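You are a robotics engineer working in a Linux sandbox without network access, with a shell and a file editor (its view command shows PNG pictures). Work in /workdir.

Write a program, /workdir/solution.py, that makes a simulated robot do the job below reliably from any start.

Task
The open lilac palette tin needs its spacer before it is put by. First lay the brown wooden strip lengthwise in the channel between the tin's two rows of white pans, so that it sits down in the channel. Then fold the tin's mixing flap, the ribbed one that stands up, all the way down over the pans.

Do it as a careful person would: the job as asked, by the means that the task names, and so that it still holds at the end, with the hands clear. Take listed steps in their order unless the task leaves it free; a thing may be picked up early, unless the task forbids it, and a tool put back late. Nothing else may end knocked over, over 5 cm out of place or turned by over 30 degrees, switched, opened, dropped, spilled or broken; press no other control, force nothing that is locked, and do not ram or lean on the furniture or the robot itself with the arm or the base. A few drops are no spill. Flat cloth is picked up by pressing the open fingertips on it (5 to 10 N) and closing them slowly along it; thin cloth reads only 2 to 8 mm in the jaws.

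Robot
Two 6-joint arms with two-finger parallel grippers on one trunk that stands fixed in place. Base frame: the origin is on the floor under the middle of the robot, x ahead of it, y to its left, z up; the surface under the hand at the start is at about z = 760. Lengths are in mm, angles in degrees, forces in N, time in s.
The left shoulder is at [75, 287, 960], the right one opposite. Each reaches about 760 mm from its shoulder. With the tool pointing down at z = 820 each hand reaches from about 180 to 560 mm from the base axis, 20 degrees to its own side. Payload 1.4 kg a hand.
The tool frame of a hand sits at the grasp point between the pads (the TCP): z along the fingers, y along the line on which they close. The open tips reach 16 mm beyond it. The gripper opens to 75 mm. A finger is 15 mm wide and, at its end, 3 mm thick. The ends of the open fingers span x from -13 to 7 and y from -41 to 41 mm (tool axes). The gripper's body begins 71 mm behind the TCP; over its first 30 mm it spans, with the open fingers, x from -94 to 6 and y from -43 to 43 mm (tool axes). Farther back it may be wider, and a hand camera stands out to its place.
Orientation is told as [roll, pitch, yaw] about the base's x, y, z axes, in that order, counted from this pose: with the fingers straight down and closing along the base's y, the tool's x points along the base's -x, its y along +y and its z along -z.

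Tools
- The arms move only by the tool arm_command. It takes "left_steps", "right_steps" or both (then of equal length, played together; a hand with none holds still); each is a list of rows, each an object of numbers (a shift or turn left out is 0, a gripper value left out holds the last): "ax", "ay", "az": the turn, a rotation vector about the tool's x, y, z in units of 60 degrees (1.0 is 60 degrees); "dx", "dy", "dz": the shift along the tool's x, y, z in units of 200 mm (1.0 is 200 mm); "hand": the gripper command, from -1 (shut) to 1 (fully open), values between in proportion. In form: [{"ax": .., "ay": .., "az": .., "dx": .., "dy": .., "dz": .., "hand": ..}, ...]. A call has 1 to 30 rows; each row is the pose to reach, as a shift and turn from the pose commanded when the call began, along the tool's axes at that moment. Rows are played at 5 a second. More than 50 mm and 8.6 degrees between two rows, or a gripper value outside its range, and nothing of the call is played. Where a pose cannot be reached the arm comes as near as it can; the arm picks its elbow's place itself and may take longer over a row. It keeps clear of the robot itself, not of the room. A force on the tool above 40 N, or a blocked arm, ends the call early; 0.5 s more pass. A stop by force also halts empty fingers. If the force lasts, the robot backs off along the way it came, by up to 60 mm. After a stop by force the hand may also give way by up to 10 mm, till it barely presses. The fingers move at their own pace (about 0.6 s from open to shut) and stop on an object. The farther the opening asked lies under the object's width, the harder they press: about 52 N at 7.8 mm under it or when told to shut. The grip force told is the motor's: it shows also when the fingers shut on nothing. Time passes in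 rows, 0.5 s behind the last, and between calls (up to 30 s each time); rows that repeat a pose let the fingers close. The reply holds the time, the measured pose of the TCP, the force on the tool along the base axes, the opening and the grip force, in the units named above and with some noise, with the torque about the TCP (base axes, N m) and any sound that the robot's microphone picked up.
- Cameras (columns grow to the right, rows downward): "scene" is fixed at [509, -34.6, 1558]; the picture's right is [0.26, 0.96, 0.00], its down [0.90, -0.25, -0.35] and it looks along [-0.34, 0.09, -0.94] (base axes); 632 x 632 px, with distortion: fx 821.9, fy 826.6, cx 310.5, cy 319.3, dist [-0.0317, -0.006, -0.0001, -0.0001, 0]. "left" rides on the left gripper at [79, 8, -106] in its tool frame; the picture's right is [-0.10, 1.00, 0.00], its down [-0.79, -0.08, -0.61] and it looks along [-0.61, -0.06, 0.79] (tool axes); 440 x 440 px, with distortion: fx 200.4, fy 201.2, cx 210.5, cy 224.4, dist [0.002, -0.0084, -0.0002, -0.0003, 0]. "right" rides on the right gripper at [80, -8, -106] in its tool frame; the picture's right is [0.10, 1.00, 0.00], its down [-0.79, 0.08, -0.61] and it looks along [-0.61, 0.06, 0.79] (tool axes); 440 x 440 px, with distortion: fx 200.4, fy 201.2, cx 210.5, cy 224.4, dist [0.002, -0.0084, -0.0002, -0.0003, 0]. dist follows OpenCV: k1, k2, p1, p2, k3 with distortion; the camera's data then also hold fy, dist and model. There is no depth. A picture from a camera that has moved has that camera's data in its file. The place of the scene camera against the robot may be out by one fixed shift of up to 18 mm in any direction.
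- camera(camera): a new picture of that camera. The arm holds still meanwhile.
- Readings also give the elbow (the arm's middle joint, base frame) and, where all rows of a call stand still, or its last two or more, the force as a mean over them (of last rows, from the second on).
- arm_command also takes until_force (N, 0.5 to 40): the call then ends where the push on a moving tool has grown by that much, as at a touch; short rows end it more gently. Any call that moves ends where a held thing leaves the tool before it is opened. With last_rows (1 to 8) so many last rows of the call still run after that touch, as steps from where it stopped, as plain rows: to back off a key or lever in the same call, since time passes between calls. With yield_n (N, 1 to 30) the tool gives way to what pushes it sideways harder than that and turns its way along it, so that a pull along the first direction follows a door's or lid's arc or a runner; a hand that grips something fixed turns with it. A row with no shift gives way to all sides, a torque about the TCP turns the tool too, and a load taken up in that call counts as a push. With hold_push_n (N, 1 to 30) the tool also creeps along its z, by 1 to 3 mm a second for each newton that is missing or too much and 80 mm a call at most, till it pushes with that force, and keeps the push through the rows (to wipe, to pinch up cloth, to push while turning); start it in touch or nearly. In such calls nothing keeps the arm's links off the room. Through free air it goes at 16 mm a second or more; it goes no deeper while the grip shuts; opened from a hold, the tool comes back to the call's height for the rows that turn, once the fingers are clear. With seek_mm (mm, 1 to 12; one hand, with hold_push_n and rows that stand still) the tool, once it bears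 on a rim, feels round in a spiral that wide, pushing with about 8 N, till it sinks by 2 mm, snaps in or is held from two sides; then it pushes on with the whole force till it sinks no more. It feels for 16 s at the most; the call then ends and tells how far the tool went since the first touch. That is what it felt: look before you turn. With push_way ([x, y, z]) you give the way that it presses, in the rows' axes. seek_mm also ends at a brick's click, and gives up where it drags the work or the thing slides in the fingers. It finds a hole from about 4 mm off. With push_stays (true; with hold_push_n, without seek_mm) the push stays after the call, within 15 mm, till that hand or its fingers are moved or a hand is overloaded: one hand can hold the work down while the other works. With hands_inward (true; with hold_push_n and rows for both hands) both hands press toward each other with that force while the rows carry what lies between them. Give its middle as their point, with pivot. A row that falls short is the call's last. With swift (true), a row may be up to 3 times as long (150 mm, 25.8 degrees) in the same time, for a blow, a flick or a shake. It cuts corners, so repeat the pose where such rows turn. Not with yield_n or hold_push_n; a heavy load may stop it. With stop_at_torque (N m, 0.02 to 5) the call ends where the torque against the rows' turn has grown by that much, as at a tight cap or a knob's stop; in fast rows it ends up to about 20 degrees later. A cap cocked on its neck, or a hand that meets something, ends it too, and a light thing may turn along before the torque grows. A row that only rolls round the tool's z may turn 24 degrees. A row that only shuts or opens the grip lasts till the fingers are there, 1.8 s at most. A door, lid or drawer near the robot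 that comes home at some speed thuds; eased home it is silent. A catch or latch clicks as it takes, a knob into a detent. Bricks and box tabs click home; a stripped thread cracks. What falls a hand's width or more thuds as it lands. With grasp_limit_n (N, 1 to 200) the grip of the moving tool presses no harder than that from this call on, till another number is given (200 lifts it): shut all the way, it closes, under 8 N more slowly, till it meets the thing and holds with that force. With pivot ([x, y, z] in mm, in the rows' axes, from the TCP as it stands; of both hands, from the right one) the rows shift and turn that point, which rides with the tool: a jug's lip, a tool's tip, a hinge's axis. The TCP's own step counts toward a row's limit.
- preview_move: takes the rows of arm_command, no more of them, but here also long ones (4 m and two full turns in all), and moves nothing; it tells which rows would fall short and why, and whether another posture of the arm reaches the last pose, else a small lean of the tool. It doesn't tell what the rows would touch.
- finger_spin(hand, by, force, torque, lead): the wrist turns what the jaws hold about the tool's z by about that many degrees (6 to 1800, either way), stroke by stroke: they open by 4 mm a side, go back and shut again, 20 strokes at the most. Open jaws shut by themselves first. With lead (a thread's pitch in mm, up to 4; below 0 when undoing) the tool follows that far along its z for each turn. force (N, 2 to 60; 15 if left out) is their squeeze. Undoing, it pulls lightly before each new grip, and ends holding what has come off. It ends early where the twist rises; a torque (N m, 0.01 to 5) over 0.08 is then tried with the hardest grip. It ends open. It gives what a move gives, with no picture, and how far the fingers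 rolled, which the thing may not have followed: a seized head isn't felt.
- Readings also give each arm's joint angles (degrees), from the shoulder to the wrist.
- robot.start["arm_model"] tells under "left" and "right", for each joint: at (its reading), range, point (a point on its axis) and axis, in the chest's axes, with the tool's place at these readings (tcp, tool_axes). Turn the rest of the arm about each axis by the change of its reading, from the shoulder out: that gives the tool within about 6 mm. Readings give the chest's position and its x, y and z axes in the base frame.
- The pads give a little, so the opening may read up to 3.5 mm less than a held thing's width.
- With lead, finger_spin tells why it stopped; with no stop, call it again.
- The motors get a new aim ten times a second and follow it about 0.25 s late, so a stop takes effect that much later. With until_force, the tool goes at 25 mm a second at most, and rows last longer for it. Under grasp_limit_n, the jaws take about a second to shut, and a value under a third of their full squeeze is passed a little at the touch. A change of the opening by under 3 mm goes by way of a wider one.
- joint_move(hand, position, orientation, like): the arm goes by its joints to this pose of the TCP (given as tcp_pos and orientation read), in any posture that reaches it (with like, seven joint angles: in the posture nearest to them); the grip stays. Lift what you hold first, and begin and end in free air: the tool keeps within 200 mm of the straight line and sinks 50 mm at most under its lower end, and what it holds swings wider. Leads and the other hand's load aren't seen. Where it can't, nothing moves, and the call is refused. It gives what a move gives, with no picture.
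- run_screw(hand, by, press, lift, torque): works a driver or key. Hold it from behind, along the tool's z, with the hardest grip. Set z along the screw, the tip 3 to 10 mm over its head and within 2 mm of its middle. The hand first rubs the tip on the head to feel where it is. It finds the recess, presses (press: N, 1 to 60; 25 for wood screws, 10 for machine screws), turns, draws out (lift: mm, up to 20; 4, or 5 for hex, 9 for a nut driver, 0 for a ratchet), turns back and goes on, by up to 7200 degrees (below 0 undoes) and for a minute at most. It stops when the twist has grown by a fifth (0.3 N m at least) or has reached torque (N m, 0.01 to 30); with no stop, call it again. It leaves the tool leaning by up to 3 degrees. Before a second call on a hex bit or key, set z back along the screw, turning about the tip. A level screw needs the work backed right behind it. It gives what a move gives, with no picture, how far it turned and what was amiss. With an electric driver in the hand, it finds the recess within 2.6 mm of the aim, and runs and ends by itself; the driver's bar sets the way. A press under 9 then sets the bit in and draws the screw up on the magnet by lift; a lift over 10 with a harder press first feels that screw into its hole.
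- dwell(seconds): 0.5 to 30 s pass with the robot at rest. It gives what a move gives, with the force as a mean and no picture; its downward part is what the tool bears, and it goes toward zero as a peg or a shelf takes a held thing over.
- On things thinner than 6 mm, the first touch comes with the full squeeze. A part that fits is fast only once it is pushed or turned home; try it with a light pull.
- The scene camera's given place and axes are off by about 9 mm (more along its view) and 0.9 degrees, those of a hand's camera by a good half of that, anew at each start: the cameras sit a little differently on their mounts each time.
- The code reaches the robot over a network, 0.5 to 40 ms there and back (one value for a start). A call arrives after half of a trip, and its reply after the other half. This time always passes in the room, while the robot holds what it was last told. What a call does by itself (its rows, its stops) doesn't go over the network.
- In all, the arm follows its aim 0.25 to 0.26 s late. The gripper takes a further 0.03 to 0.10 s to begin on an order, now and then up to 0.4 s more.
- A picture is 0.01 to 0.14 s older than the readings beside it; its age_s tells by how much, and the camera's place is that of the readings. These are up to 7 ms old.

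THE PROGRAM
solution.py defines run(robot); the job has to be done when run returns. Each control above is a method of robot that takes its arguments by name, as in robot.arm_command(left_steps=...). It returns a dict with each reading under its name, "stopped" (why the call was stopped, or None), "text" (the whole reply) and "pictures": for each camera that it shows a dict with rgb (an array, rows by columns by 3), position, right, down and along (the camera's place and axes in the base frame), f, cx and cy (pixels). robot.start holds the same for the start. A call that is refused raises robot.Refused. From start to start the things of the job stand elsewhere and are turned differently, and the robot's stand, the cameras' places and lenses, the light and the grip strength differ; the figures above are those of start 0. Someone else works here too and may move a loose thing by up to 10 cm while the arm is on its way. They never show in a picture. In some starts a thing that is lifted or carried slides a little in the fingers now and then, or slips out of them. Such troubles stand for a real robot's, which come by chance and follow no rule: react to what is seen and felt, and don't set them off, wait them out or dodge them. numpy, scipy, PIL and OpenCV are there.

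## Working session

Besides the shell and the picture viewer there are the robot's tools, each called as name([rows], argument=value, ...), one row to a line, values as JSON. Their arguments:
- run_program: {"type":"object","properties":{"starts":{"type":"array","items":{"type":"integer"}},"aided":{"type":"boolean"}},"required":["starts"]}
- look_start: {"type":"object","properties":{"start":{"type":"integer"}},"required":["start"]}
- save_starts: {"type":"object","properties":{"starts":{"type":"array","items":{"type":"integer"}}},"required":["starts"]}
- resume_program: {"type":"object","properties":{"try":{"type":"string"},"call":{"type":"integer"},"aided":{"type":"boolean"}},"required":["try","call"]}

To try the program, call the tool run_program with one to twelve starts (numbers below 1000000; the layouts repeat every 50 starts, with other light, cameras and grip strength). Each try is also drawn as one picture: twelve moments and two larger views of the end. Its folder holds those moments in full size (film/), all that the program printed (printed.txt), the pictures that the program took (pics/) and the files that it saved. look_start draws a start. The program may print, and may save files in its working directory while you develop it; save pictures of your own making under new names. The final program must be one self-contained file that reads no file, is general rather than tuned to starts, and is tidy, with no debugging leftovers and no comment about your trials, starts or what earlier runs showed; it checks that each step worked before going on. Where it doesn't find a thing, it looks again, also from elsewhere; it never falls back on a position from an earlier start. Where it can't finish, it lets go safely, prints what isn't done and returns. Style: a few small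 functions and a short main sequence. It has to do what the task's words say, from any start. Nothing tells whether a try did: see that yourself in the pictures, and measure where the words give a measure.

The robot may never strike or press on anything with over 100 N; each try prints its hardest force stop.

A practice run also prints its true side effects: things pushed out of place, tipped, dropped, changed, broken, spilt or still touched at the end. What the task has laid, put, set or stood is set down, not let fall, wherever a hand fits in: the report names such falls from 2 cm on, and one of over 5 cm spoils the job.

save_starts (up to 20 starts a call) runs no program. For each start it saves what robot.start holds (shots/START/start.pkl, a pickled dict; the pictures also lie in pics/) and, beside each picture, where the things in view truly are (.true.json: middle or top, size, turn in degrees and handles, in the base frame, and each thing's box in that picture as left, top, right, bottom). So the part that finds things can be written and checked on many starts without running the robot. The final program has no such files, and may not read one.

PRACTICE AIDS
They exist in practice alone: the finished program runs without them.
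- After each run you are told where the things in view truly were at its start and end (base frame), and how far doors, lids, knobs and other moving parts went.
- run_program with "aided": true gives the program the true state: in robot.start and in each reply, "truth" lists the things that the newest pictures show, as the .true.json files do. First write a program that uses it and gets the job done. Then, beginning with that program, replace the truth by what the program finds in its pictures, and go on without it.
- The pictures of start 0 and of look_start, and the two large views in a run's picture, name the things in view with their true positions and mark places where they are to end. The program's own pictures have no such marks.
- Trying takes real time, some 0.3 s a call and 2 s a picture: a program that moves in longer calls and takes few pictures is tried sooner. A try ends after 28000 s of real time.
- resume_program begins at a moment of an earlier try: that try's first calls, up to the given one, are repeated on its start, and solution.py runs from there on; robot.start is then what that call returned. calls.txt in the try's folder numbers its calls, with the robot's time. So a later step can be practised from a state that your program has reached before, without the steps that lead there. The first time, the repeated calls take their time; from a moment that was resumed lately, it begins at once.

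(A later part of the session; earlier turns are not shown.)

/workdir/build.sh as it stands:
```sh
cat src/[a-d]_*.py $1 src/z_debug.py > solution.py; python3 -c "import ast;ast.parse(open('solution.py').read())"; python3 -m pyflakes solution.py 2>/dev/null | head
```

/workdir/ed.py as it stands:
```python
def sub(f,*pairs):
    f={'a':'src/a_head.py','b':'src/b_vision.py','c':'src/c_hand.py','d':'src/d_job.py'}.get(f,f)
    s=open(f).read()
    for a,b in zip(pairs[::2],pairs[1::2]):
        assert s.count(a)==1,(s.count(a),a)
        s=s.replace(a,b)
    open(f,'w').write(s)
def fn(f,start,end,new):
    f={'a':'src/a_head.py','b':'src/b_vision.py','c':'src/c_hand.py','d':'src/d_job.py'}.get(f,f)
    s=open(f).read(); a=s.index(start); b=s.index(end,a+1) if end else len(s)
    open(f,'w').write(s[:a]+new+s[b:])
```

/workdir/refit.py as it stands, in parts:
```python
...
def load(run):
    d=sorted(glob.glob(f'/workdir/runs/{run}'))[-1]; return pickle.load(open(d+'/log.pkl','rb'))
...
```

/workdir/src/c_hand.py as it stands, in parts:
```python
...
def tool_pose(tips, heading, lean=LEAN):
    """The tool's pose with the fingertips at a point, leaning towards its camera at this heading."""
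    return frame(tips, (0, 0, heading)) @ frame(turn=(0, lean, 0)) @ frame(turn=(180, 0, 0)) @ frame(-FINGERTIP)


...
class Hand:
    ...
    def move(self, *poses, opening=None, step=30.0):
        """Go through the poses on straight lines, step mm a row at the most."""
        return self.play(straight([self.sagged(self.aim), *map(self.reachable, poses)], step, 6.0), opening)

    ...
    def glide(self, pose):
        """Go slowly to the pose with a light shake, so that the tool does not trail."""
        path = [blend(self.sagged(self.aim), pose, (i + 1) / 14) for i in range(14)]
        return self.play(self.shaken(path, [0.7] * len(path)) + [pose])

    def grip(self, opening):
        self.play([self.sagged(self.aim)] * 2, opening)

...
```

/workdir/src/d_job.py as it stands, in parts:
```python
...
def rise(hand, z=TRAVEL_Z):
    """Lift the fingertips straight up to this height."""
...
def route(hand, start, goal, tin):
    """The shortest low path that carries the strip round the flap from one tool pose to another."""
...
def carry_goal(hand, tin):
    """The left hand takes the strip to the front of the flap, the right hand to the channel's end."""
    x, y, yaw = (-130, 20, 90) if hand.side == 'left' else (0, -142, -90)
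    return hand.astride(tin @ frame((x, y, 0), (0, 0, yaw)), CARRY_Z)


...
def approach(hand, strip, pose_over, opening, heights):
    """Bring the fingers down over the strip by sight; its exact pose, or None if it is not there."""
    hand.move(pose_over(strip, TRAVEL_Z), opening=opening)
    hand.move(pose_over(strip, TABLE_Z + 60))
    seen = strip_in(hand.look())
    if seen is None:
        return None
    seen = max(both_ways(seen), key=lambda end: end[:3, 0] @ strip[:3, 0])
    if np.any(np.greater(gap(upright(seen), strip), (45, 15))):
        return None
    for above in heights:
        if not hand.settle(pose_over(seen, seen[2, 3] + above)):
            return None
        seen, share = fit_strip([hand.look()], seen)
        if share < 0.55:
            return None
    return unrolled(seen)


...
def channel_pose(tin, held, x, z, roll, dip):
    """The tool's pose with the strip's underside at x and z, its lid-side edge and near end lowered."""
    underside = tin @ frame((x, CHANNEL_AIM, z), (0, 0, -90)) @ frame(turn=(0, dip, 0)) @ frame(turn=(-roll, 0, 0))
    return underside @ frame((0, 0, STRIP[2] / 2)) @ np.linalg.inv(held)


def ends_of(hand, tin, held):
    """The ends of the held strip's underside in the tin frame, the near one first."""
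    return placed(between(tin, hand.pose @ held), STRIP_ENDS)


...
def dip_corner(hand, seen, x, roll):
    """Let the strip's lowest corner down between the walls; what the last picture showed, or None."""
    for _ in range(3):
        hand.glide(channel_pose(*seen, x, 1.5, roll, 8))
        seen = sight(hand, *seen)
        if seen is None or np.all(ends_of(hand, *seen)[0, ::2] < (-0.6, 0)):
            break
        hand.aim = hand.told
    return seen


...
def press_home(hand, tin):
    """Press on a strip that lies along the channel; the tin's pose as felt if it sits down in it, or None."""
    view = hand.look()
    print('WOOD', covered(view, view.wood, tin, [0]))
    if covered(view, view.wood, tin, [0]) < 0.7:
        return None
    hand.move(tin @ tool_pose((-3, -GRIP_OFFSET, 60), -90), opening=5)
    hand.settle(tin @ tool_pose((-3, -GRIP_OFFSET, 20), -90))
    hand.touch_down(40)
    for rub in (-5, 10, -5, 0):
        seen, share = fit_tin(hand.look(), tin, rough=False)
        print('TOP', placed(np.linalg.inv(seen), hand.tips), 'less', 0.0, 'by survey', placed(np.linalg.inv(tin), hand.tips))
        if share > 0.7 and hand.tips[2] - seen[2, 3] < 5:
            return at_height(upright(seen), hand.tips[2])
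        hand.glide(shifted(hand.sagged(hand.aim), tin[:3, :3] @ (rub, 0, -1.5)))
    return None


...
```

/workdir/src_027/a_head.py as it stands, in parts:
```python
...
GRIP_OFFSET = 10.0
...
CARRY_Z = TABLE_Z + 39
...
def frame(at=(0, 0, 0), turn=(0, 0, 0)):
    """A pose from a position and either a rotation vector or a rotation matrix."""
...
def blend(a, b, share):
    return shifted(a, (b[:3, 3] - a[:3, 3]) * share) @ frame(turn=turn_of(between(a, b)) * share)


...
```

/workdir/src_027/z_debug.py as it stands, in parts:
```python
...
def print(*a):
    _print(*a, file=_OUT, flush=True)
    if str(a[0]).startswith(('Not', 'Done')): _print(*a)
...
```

run_program(starts=[26,39,12,27,62,77], aided=true)

```text
start 26: the program ran to its end; ended at 170 s after 90 calls; force stops 0; side effects: none; picture: runs/028_start26/film.png
truly, at the start (base frame, mm): wooden strip middle [302.0, 84.0, 765.0], turned -86.0 degrees; pan rack channel top [409.0, -105.0, 765.0], turned -90.0 degrees; mixing flap middle [369.0, -105.0, 809.0], turned to 100.0 degrees (shut 0.0, open 184.0); half pan middle [390.0, -55.0, 770.0], turned -90.0 degrees; half pan middle [390.0, -72.0, 770.0], turned -90.0 degrees; half pan middle [390.0, -88.0, 770.0], turned -90.0 degrees; half pan middle [427.0, -55.0, 770.0], turned -90.0 degrees; half pan middle [390.0, -105.0, 770.0], turned -90.0 degrees; half pan middle [427.0, -72.0, 770.0], turned -90.0 degrees; half pan middle [390.0, -155.0, 770.0], turned -90.0 degrees; half pan middle [390.0, -138.0, 770.0], turned -90.0 degrees; half pan middle [390.0, -122.0, 770.0], turned -90.0 degrees; half pan middle [427.0, -88.0, 770.0], turned -90.0 degrees; palette tin middle [409.0, -105.0, 769.0], turned -90.0 degrees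; pan rack middle [409.0, -105.0, 768.0], turned -90.0 degrees; half pan middle [427.0, -105.0, 770.0], turned -90.0 degrees
truly, at the end (base frame, mm): wooden strip middle [409.0, -105.0, 770.0], turned -91.0 degrees; pan rack channel top [409.0, -105.0, 765.0], turned -91.0 degrees; mixing flap middle [410.0, -105.0, 777.0], turned to -0.0 degrees (shut 0.0, open 184.0); steel ruler middle [410.0, 440.0, 761.0], turned -89.0 degrees; pencil middle [455.0, 419.0, 763.0], turned -93.0 degrees; half pan middle [427.0, -156.0, 770.0], turned -91.0 degrees; paint tube middle [552.0, -383.0, 769.0], turned -89.0 degrees; paint tube middle [550.0, -324.0, 769.0], turned -87.0 degrees; watercolour paper sheet middle [545.0, 400.0, 760.0]; paint tube middle [554.0, -356.0, 769.0], turned -90.0 degrees; half pan middle [427.0, -139.0, 770.0], turned -91.0 degrees; paint tube middle [557.0, -408.0, 769.0], turned -86.0 degrees; eraser middle [465.0, 570.0, 766.0], turned -65.0 degrees; paint tube middle [552.0, -439.0, 769.0], turned -91.0 degrees; paint tube middle [553.0, -463.0, 769.0], turned -86.0 degrees; half pan middle [427.0, -122.0, 770.0], turned -91.0 degrees
truly, parts that move: mixing flap turns from 0 (shut) to 184 (open) degrees: 100 at the start, -0 to 100.2 on the way, -0 at the end; pan rack spring tab turns from -5 (shut) to 12 (open) degrees: -1.3 at the start, -1.3 to -1.3 on the way, -1.3 at the end; palette lid turns from 0 (shut) to 180 (open) degrees: 180 at the start, 180 to 180 on the way, 180 at the end; pan rack spring tab turns from -5 (shut) to 12 (open) degrees: -1.3 at the start, -1.3 to -1.3 on the way, -1.3 at the end; pan rack spring tab turns from -5 (shut) to 12 (open) degrees: -1.3 at the start, -1.3 to -1.3 on the way, -1.3 at the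 end; pan rack spring tab turns from -5 (shut) to 12 (open) degrees: -1.3 at the start, -1.3 to -1.3 on the way, -1.3 at the end; pan rack spring tab turns from -5 (shut) to 12 (open) degrees: -1.3 at the start, -1.3 to -1.3 on the way, -1.3 at the end; pan rack spring tab turns from -5 (shut) to 12 (open) degrees: -1.3 at the start, -1.3 to -1.3 on the way, -1.3 at the end
Done: the strip lies in the channel and the flap is down.

start 39: the program ran to its end; ended at 191 s after 114 calls; force stops 0; side effects: none; picture: runs/028_start39/film.png
truly, at the start (base frame, mm): wooden strip middle [423.0, 89.0, 766.0], turned -104.0 degrees; pan rack channel top [459.0, -105.0, 765.0], turned -90.0 degrees; mixing flap middle [419.0, -105.0, 809.0], turned to 100.0 degrees (shut 0.0, open 184.0); half pan middle [440.0, -155.0, 770.0], turned -90.0 degrees; half pan middle [440.0, -138.0, 770.0], turned -90.0 degrees; half pan middle [440.0, -122.0, 770.0], turned -90.0 degrees; half pan middle [440.0, -105.0, 770.0], turned -90.0 degrees; half pan middle [440.0, -88.0, 770.0], turned -90.0 degrees; half pan middle [440.0, -72.0, 770.0], turned -90.0 degrees; palette tin middle [459.0, -105.0, 769.0], turned -90.0 degrees; pan rack middle [459.0, -105.0, 768.0], turned -90.0 degrees; half pan middle [440.0, -55.0, 770.0], turned -90.0 degrees; half pan middle [477.0, -155.0, 770.0], turned -90.0 degrees; half pan middle [477.0, -138.0, 770.0], turned -90.0 degrees; half pan middle [477.0, -122.0, 770.0], turned -90.0 degrees; half pan middle [477.0, -105.0, 770.0], turned -90.0 degrees
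truly, at the end (base frame, mm): wooden strip middle [453.0, -104.0, 770.0], turned -91.0 degrees; pan rack channel top [453.0, -108.0, 765.0], turned -91.0 degrees; mixing flap middle [456.0, -107.0, 777.0], turned to -0.0 degrees (shut 0.0, open 184.0); steel ruler middle [460.0, 440.0, 761.0], turned -89.0 degrees; pencil middle [505.0, 419.0, 763.0], turned -93.0 degrees; half pan middle [471.0, -158.0, 770.0], turned -91.0 degrees; half pan middle [471.0, -141.0, 770.0], turned -91.0 degrees; half pan middle [471.0, -125.0, 770.0], turned -91.0 degrees; paint tube middle [602.0, -383.0, 769.0], turned -89.0 degrees; eraser middle [515.0, 570.0, 766.0], turned -65.0 degrees; paint tube middle [600.0, -324.0, 769.0], turned -87.0 degrees; paint tube middle [604.0, -356.0, 769.0], turned -90.0 degrees; watercolour paper sheet middle [595.0, 400.0, 760.0]; pan rack middle [453.0, -108.0, 768.0], turned -91.0 degrees; palette tin middle [455.0, -107.0, 769.0], turned -91.0 degrees; paint tube middle [607.0, -408.0, 769.0], turned -86.0 degrees
truly, parts that move: mixing flap turns from 0 (shut) to 184 (open) degrees: 100 at the start, -0 to 100.2 on the way, -0 at the end; palette lid turns from 0 (shut) to 180 (open) degrees: 180 at the start, 180 to 180 on the way, 180 at the end; pan rack spring tab turns from -5 (shut) to 12 (open) degrees: -1.3 at the start, -1.3 to -1.3 on the way, -1.3 at the end; pan rack spring tab turns from -5 (shut) to 12 (open) degrees: -1.3 at the start, -1.3 to -1.3 on the way, -1.3 at the end; pan rack spring tab turns from -5 (shut) to 12 (open) degrees: -1.3 at the start, -1.3 to -1.3 on the way, -1.3 at the end; pan rack spring tab turns from -5 (shut) to 12 (open) degrees: -1.3 at the start, -1.3 to -1.3 on the way, -1.3 at the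 end; pan rack spring tab turns from -5 (shut) to 12 (open) degrees: -1.3 at the start, -1.3 to -1.3 on the way, -1.3 at the end; pan rack spring tab turns from -5 (shut) to 12 (open) degrees: -0.9 at the start, -0.9 to -0.9 on the way, -0.9 at the end
Done: the strip lies in the channel and the flap is down.

start 12: the program ran to its end; ended at 180 s after 86 calls; force stops 0; side effects: none; picture: runs/028_start12/film.png
truly, at the start (base frame, mm): wooden strip middle [412.0, 163.0, 765.0], turned 38.0 degrees; pan rack channel top [509.0, -5.0, 765.0], turned -90.0 degrees; mixing flap middle [469.0, -5.0, 809.0], turned to 100.0 degrees (shut 0.0, open 184.0); half pan middle [490.0, -55.0, 770.0], turned -90.0 degrees; half pan middle [490.0, -38.0, 770.0], turned -90.0 degrees; half pan middle [490.0, -22.0, 770.0], turned -90.0 degrees; half pan middle [490.0, -5.0, 770.0], turned -90.0 degrees; half pan middle [490.0, 12.0, 770.0], turned -90.0 degrees; half pan middle [490.0, 28.0, 770.0], turned -90.0 degrees; steel ruler middle [510.0, 540.0, 761.0], turned -89.0 degrees; palette tin middle [509.0, -5.0, 769.0], turned -90.0 degrees; pan rack middle [509.0, -5.0, 768.0], turned -90.0 degrees; half pan middle [490.0, 45.0, 770.0], turned -90.0 degrees; half pan middle [527.0, -55.0, 770.0], turned -90.0 degrees; half pan middle [527.0, -39.0, 770.0], turned -90.0 degrees; half pan middle [527.0, -22.0, 770.0], turned -90.0 degrees
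truly, at the end (base frame, mm): wooden strip middle [511.0, -5.0, 770.0], turned 91.0 degrees; pan rack channel top [512.0, -7.0, 765.0], turned -89.0 degrees; mixing flap middle [511.0, -6.0, 777.0], turned to -0.0 degrees (shut 0.0, open 184.0); steel ruler middle [510.0, 540.0, 761.0], turned -89.0 degrees; pencil middle [555.0, 519.0, 763.0], turned -93.0 degrees; paint tube middle [653.0, -363.0, 769.0], turned -86.0 degrees; paint tube middle [652.0, -339.0, 769.0], turned -91.0 degrees; paint tube middle [652.0, -283.0, 769.0], turned -89.0 degrees; paint tube middle [657.0, -308.0, 769.0], turned -86.0 degrees; paint tube middle [662.0, -387.0, 769.0], turned -78.0 degrees; paint tube middle [654.0, -256.0, 769.0], turned -90.0 degrees; half pan middle [493.0, 43.0, 770.0], turned -89.0 degrees; watercolour paper sheet middle [645.0, 500.0, 760.0]; paint tube middle [650.0, -224.0, 769.0], turned -87.0 degrees; tube cap middle [691.0, -360.0, 774.0], turned -86.0 degrees; tube cap middle [691.0, -339.0, 774.0], turned -91.0 degrees
truly, parts that move: mixing flap turns from 0 (shut) to 184 (open) degrees: 100 at the start, -0 to 100.4 on the way, -0 at the end; palette lid turns from 0 (shut) to 180 (open) degrees: 180 at the start, 180 to 180 on the way, 180 at the end; pan rack spring tab turns from -5 (shut) to 12 (open) degrees: -1.3 at the start, -1.3 to -1.3 on the way, -1.3 at the end; pan rack spring tab turns from -5 (shut) to 12 (open) degrees: -1.3 at the start, -1.3 to -1.3 on the way, -1.3 at the end; pan rack spring tab turns from -5 (shut) to 12 (open) degrees: -1.3 at the start, -1.3 to -1.3 on the way, -1.3 at the end; pan rack spring tab turns from -5 (shut) to 12 (open) degrees: -1.3 at the start, -1.3 to -1.3 on the way, -1.3 at the end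; pan rack spring tab turns from -5 (shut) to 12 (open) degrees: -1.4 at the start, -1.4 to -1.4 on the way, -1.4 at the end; pan rack spring tab turns from -5 (shut) to 12 (open) degrees: -1.4 at the start, -1.4 to -1.4 on the way, -1.4 at the end
Done: the strip lies in the channel and the flap is down.

start 27: the program ran to its end; ended at 236 s after 126 calls; force stops 0; side effects: none; picture: runs/028_start27/film.png
truly, at the start (base frame, mm): wooden strip middle [377.0, 184.0, 765.0], turned -28.0 degrees; pan rack channel top [509.0, -5.0, 765.0], turned -90.0 degrees; mixing flap middle [469.0, -5.0, 809.0], turned to 100.0 degrees (shut 0.0, open 184.0); pan rack spring tab middle [480.0, -55.0, 769.0], turned to -1.3 degrees (shut -5.0, open 12.0); pan rack spring tab middle [480.0, -38.0, 769.0], turned to -1.3 degrees (shut -5.0, open 12.0); half pan middle [490.0, -55.0, 770.0], turned -90.0 degrees; pan rack spring tab middle [480.0, -22.0, 769.0], turned to -1.3 degrees (shut -5.0, open 12.0); half pan middle [490.0, -38.0, 770.0], turned -90.0 degrees; pan rack spring tab middle [480.0, 45.0, 769.0], turned to -1.3 degrees (shut -5.0, open 12.0); half pan middle [490.0, -22.0, 770.0], turned -90.0 degrees; pan rack spring tab middle [480.0, -5.0, 769.0], turned to -1.3 degrees (shut -5.0, open 12.0); half pan middle [490.0, 45.0, 770.0], turned -90.0 degrees; half pan middle [490.0, -5.0, 770.0], turned -90.0 degrees; pan rack spring tab middle [480.0, 28.0, 769.0], turned to -1.3 degrees (shut -5.0, open 12.0); pan rack spring tab middle [480.0, 12.0, 769.0], turned to -1.3 degrees (shut -5.0, open 12.0); half pan middle [490.0, 28.0, 770.0], turned -90.0 degrees
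truly, at the end (base frame, mm): wooden strip middle [509.0, -8.0, 770.0], turned -91.0 degrees; pan rack channel top [509.0, -7.0, 765.0], turned -91.0 degrees; mixing flap middle [508.0, -6.0, 777.0], turned to -0.0 degrees (shut 0.0, open 184.0); steel ruler middle [510.0, 540.0, 761.0], turned -89.0 degrees; pencil middle [555.0, 519.0, 763.0], turned -93.0 degrees; paint tube middle [653.0, -363.0, 769.0], turned -86.0 degrees; paint tube middle [652.0, -339.0, 769.0], turned -91.0 degrees; paint tube middle [662.0, -387.0, 769.0], turned -78.0 degrees; paint tube middle [652.0, -283.0, 769.0], turned -89.0 degrees; paint tube middle [657.0, -308.0, 769.0], turned -86.0 degrees; paint tube middle [654.0, -256.0, 769.0], turned -90.0 degrees; watercolour paper sheet middle [645.0, 500.0, 760.0]; paint tube middle [650.0, -224.0, 769.0], turned -87.0 degrees; eraser middle [565.0, 670.0, 766.0], turned -65.0 degrees
truly, parts that move: mixing flap turns from 0 (shut) to 184 (open) degrees: 100 at the start, -0 to 100.2 on the way, -0 at the end; pan rack spring tab turns from -5 (shut) to 12 (open) degrees: -1.3 at the start, -1.3 to -1.3 on the way, -1.3 at the end; pan rack spring tab turns from -5 (shut) to 12 (open) degrees: -1.3 at the start, -1.3 to -1.3 on the way, -1.3 at the end; pan rack spring tab turns from -5 (shut) to 12 (open) degrees: -1.3 at the start, -1.3 to -1.3 on the way, -1.3 at the end; pan rack spring tab turns from -5 (shut) to 12 (open) degrees: -1.3 at the start, -1.3 to -1.3 on the way, -1.3 at the end; pan rack spring tab turns from -5 (shut) to 12 (open) degrees: -1.3 at the start, -1.3 to -1.3 on the way, -1.3 at the end; pan rack spring tab turns from -5 (shut) to 12 (open) degrees: -1.3 at the start, -1.3 to -1.3 on the way, -1.3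 at the end; pan rack spring tab turns from -5 (shut) to 12 (open) degrees: -1.3 at the start, -1.3 to -1.3 on the way, -1.3 at the end
Done: the strip lies in the channel and the flap is down.

start 62: the program ran to its end; ended at 137 s after 73 calls; force stops 0; side effects: none; picture: runs/028_start62/film.png
truly, at the start (base frame, mm): wooden strip middle [412.0, 163.0, 765.0], turned 38.0 degrees; pan rack channel top [509.0, -5.0, 765.0], turned -90.0 degrees; mixing flap middle [469.0, -5.0, 809.0], turned to 100.0 degrees (shut 0.0, open 184.0); half pan middle [490.0, 45.0, 770.0], turned -90.0 degrees; half pan middle [490.0, 28.0, 770.0], turned -90.0 degrees; half pan middle [527.0, 45.0, 770.0], turned -90.0 degrees; half pan middle [490.0, 12.0, 770.0], turned -90.0 degrees; half pan middle [527.0, 28.0, 770.0], turned -90.0 degrees; half pan middle [490.0, -5.0, 770.0], turned -90.0 degrees; half pan middle [527.0, 12.0, 770.0], turned -90.0 degrees; palette tin middle [509.0, -5.0, 769.0], turned -90.0 degrees; pan rack middle [509.0, -5.0, 768.0], turned -90.0 degrees; half pan middle [490.0, -22.0, 770.0], turned -90.0 degrees; half pan middle [527.0, -5.0, 770.0], turned -90.0 degrees; half pan middle [490.0, -38.0, 770.0], turned -90.0 degrees; half pan middle [527.0, -22.0, 770.0], turned -90.0 degrees
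truly, at the end (base frame, mm): wooden strip middle [510.0, -3.0, 770.0], turned 90.0 degrees; pan rack channel top [511.0, -5.0, 765.0], turned -90.0 degrees; mixing flap middle [512.0, -4.0, 777.0], turned to -0.0 degrees (shut 0.0, open 184.0); steel ruler middle [510.0, 540.0, 761.0], turned -89.0 degrees; pencil middle [555.0, 519.0, 763.0], turned -93.0 degrees; paint tube middle [653.0, -363.0, 769.0], turned -86.0 degrees; paint tube middle [652.0, -339.0, 769.0], turned -91.0 degrees; paint tube middle [652.0, -283.0, 769.0], turned -89.0 degrees; paint tube middle [657.0, -308.0, 769.0], turned -86.0 degrees; paint tube middle [662.0, -387.0, 769.0], turned -78.0 degrees; paint tube middle [654.0, -256.0, 769.0], turned -90.0 degrees; watercolour paper sheet middle [645.0, 500.0, 760.0]; half pan middle [493.0, 45.0, 770.0], turned -90.0 degrees; paint tube middle [650.0, -224.0, 769.0], turned -87.0 degrees; half pan middle [528.0, -56.0, 770.0], turned -90.0 degrees; tube cap middle [691.0, -360.0, 774.0], turned -86.0 degrees
truly, parts that move: mixing flap turns from 0 (shut) to 184 (open) degrees: 100 at the start, -0 to 100.2 on the way, -0 at the end; pan rack spring tab turns from -5 (shut) to 12 (open) degrees: -1.3 at the start, -1.3 to -1.3 on the way, -1.3 at the end; pan rack spring tab turns from -5 (shut) to 12 (open) degrees: -1.3 at the start, -1.3 to -1.3 on the way, -1.3 at the end; pan rack spring tab turns from -5 (shut) to 12 (open) degrees: -1.3 at the start, -1.3 to -1.3 on the way, -1.3 at the end; pan rack spring tab turns from -5 (shut) to 12 (open) degrees: -1.3 at the start, -1.3 to -1.3 on the way, -1.3 at the end; palette lid turns from 0 (shut) to 180 (open) degrees: 180 at the start, 180 to 180 on the way, 180 at the end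; pan rack spring tab turns from -5 (shut) to 12 (open) degrees: -1.3 at the start, -1.3 to -1.3 on the way, -1.3 at the end; pan rack spring tab turns from -5 (shut) to 12 (open) degrees: -1.3 at the start, -1.3 to -1.3 on the way, -1.3 at the end
Done: the strip lies in the channel and the flap is down.

start 77: the program ran to its end; ended at 213 s after 128 calls; force stops 0; side effects: none; picture: runs/028_start77/film.png
truly, at the start (base frame, mm): wooden strip middle [377.0, 184.0, 765.0], turned -28.0 degrees; pan rack channel top [509.0, -5.0, 765.0], turned -90.0 degrees; mixing flap middle [469.0, -5.0, 809.0], turned to 100.0 degrees (shut 0.0, open 184.0); half pan middle [490.0, -55.0, 770.0], turned -90.0 degrees; half pan middle [490.0, -38.0, 770.0], turned -90.0 degrees; half pan middle [490.0, -22.0, 770.0], turned -90.0 degrees; half pan middle [527.0, -55.0, 770.0], turned -90.0 degrees; half pan middle [490.0, -5.0, 770.0], turned -90.0 degrees; half pan middle [527.0, -39.0, 770.0], turned -90.0 degrees; half pan middle [490.0, 12.0, 770.0], turned -90.0 degrees; half pan middle [527.0, -22.0, 770.0], turned -90.0 degrees; palette tin middle [509.0, -5.0, 769.0], turned -90.0 degrees; pan rack middle [509.0, -5.0, 768.0], turned -90.0 degrees; half pan middle [527.0, -5.0, 770.0], turned -90.0 degrees; half pan middle [490.0, 45.0, 770.0], turned -90.0 degrees; half pan middle [490.0, 28.0, 770.0], turned -90.0 degrees
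truly, at the end (base frame, mm): wooden strip middle [511.0, -4.0, 770.0], turned -90.0 degrees; pan rack channel top [511.0, -5.0, 765.0], turned -90.0 degrees; mixing flap middle [512.0, -5.0, 777.0], turned to -0.0 degrees (shut 0.0, open 184.0); steel ruler middle [510.0, 540.0, 761.0], turned -89.0 degrees; pencil middle [555.0, 519.0, 763.0], turned -93.0 degrees; paint tube middle [652.0, -339.0, 769.0], turned -91.0 degrees; paint tube middle [652.0, -283.0, 769.0], turned -89.0 degrees; paint tube middle [662.0, -387.0, 769.0], turned -78.0 degrees; paint tube middle [657.0, -308.0, 769.0], turned -86.0 degrees; paint tube middle [654.0, -256.0, 769.0], turned -90.0 degrees; watercolour paper sheet middle [645.0, 500.0, 760.0]; paint tube middle [650.0, -224.0, 769.0], turned -87.0 degrees; tube cap middle [688.0, -222.0, 774.0], turned -87.0 degrees
truly, parts that move: mixing flap turns from 0 (shut) to 184 (open) degrees: 100 at the start, -0 to 100.3 on the way, -0 at the end; pan rack spring tab turns from -5 (shut) to 12 (open) degrees: -1.3 at the start, -1.3 to -1.3 on the way, -1.3 at the end; pan rack spring tab turns from -5 (shut) to 12 (open) degrees: -1.3 at the start, -1.3 to -1.3 on the way, -1.3 at the end; pan rack spring tab turns from -5 (shut) to 12 (open) degrees: -1.3 at the start, -1.3 to -1.3 on the way, -1.3 at the end; pan rack spring tab turns from -5 (shut) to 12 (open) degrees: -1.3 at the start, -1.3 to -1.3 on the way, -1.3 at the end; pan rack spring tab turns from -5 (shut) to 12 (open) degrees: -1.3 at the start, -1.3 to -1.3 on the way, -1.3 at the end; palette lid turns from 0 (shut) to 180 (open) degrees: 180 at the start, 180 to 180 on the way, 180 at the end; pan rack spring tab turns from -5 (shut) to 12 (open) degrees: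 -1.3 at the start, -1.3 to -1.3 on the way, -1.3 at the end
Done: the strip lies in the channel and the flap is down.
```

```bash
cd /workdir && python3 sm.py 028
```

```text
start12 [180.3s] <13:str 0.00> PICK r 3.1 d4.6 w13.6 held@38 [-10.9 -0.5 -3.2](348 152 797 y35) ROLL 10 s(-1.8,17.3) L s(-3.2,9.6) s(-1.4,6.6) D s(-0.6,-5.4) S s(-0.7,-7.8) s(0.2,-6.8) <61:tin 0.60> WOOD 1.00 TOP@74 x-1 2.9 sv10 {[80]thud} FLAP 2.1 wood 0.0 lilac 0.7 Done:
start26 [169.8s] <8:str 0.50> <13:str 0.00> <22:str 0.46> PICK r 2.3 d4.8 w13.7 held@39 [-10.2 -0.5 -2.4](353 162 800 y-88) <40:tin 0.31> ROLL 12 s(-5.6,19.3) L s(-1.2,8.9) s(-3.3,6.4) s(-3.0,7.6) D s(-0.1,-3.0) s(-0.9,-6.2) S s(-0.7,-8.2) s(0.2,-7.4) <64:tin 0.61> WOOD 1.00 TOP@76 x-6 2.7 sv7 {[82]thud} FLAP 2.6 wood 0.0 lilac 0.8 Done:
start27 [236.4s] <8:str 0.61> PICK l 1.3 d4.1 w13.7 held@24 [11.4 0.1 -6.6](373 186 789 y-28) PICK r 1.8 d4.0 w13.7 held@68 [-9.9 -0.7 -2.6](374 18 795 y-90) ROLL 8 s(1.9,22.6) L s(-3.2,6.6) s(-1.0,9.4) s(-3.1,7.9) D s(0.2,0.8) s(-0.5,-6.5) s(-0.6,-6.6) S s(-0.6,-7.1) s(-0.3,-6.1) WOOD 1.00 TOP@110 x-2 3.1 sv7 {[118]thud} FLAP 2.2 wood 0.0 lilac 0.9 Done:
start39 [190.7s] PICK l 2.7 d4.9 w13.7 held@23 [10.4 0.3 -6.7](421 90 788 y-104) PICK r 1.1 d4.2 w13.5 held@64 [-9.6 -0.4 -2. ](337 -66 789 y-95) <65:tin 0.60> ROLL 12 s(2.2,20.7) L s(-1.9,5.1) D s(-0.3,-3.1) s(-0.2,-5.5) s(-0.2,-5.7) S s(-0.3,-7.8) s(0.5,-5.8) WOOD 1.00 TOP@101 x2 3.1 sv5 {[107]thud} FLAP 2.5 wood 0.0 lilac 0.8 Done:
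start62 [137.4s] PICK r 2.3 d4.8 w13.5 held@25 [-9.7 -0.6 -2.3](409 161 797 y37) ROLL 10 s(-0.1,18.8) L s(-3.2,5.9) s(-2.9,7.9) D s(-0.4,-0.7) s(-1.4,-4.6) S s(-0.8,-8.5) s(0.2,-7.5) WOOD 1.00 TOP@61 x-2 2.3 sv6 {[68]thud} FLAP 2.2 wood 0.0 lilac 0.8 Done:
start77 [213.1s] PICK l 1.4 d4.0 w14.0 held@23 [11.9 0.4 -6.6](375 185 789 y-28) <54:str 0.00> PICK r 1.5 d4.2 w13.7 held@79 [-9.9 -0.3 -2. ](353 -63 789 y-89) ROLL 8 s(2.4,23.8) L s(-2.6,4.2) D s(-0.7,-3.3) S s(-0.3,-6.6) s(0.1,-6.4) WOOD 1.00 TOP@112 x1 2.3 sv5 {[120]thud} FLAP 2.6 wood 0.0 lilac 0.8 Done:
```

```bash
cd /workdir && python3 - <<'E'
from ed import *
sub('d',"""        if seen is None or np.all(ends_of(hand, *seen)[0, ::2] < (-0.6, 0)):
            break
""","""        if seen is None:
            break
        across, _, height = ends_of(hand, *seen)[0]
        if height < (0 if across < -0.6 else -4.5):
            break
""",
"tool_pose((-3, -GRIP_OFFSET, 60)","tool_pose((-2, -GRIP_OFFSET, 60)","tool_pose((-3, -GRIP_OFFSET, 20)","tool_pose((-2, -GRIP_OFFSET, 20)")
E
cat > mkfault.py <<'E'
import sys,pickle
plan={}
for a in sys.argv[1:]:
    n,f=a.split(':'); s=pickle.load(open(f'shots/{n}/start.pkl','rb')); plan[f+'#'+n]=list(s['right_tcp_pos'])+list(s['left_tcp_pos'])
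open('x/fault.py','w').write('''

_PLAN = %r
_F = {}
def _drop(hand):
    print('FAULT', _F.pop('f')); hand.grip(24); hand.grip(0)
_o = dict(line_up=line_up, sight=sight, scene_view=scene_view, run=run, route=route, dip_corner=dip_corner, fold_flap=fold_flap)
def line_up(hand, seen, x, roll):
    if _F.get('f') == 'ledge':
        seen = _o['line_up'](hand, seen, 1.2, roll)
        hand.glide(channel_pose(*seen, 1.5, 0, roll, 5)); hand.glide(channel_pose(*seen, 3, -4, 6, 1)); sight(hand, *seen)
        print('FAULT', _F.pop('f')); hand.grip(22); return None
    seen = _o['line_up'](hand, seen, x, roll)
    if _F.get('f') == 'lineup': _drop(hand)
    if _F.get('f') == 'askew':
        hand.move(channel_pose(seen[0] @ frame((6, 0, 0), (0, 0, 20)), seen[1], 0, 12, 0, 0)); _drop(hand)
    if _F.get('f') == 'beside':
        hand.move(channel_pose(seen[0], seen[1], 16, 12, 0, 0)); _drop(hand)
    if _F.get('f') == 'half':
        hand.move(channel_pose(seen[0] @ frame((0, -60, 0)), seen[1], 0, 18, 0, 0)); _drop(hand)
    return seen
def sight(hand, tin, held):
    if _F.get('f') == 'arrive': _drop(hand)
    return _o['sight'](hand, tin, held)
def scene_view(robot):
    v = _o['scene_view'](robot)
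    if _F.get('f') == 'blind': v.lilac[:] = 0; v.wood[:] = False; v.light[:] = 0
    return v
def carry(hand, tin):
    rise(hand, CARRY_Z)
    path = route(hand, hand.pose, carry_goal(hand, tin), tin)
    if path and _F.get('f') == 'carry' and hand.side == 'right':
        hand.move(path[0]); path = path[1:]
        if path: hand.move(blend(hand.pose, path[0], 0.5))
        _drop(hand)
    return path is not None and all(hand.holding and hand.move(pose) for pose in path) and hand.holding
def run(robot):
    here = list(robot.start['right_tcp_pos']) + list(robot.start['left_tcp_pos'])
    _F['f'] = min(_PLAN, key=lambda k: np.linalg.norm(np.subtract(_PLAN[k], here))).split('#')[0]
    _o['run'](robot)
''' % plan)
E
python3 mkfault.py 0:lineup 1:arrive 2:ledge 28:askew 29:beside 37:half 25:carry 21:blind && sh build.sh x/fault.py
```

```text
(no output)
```

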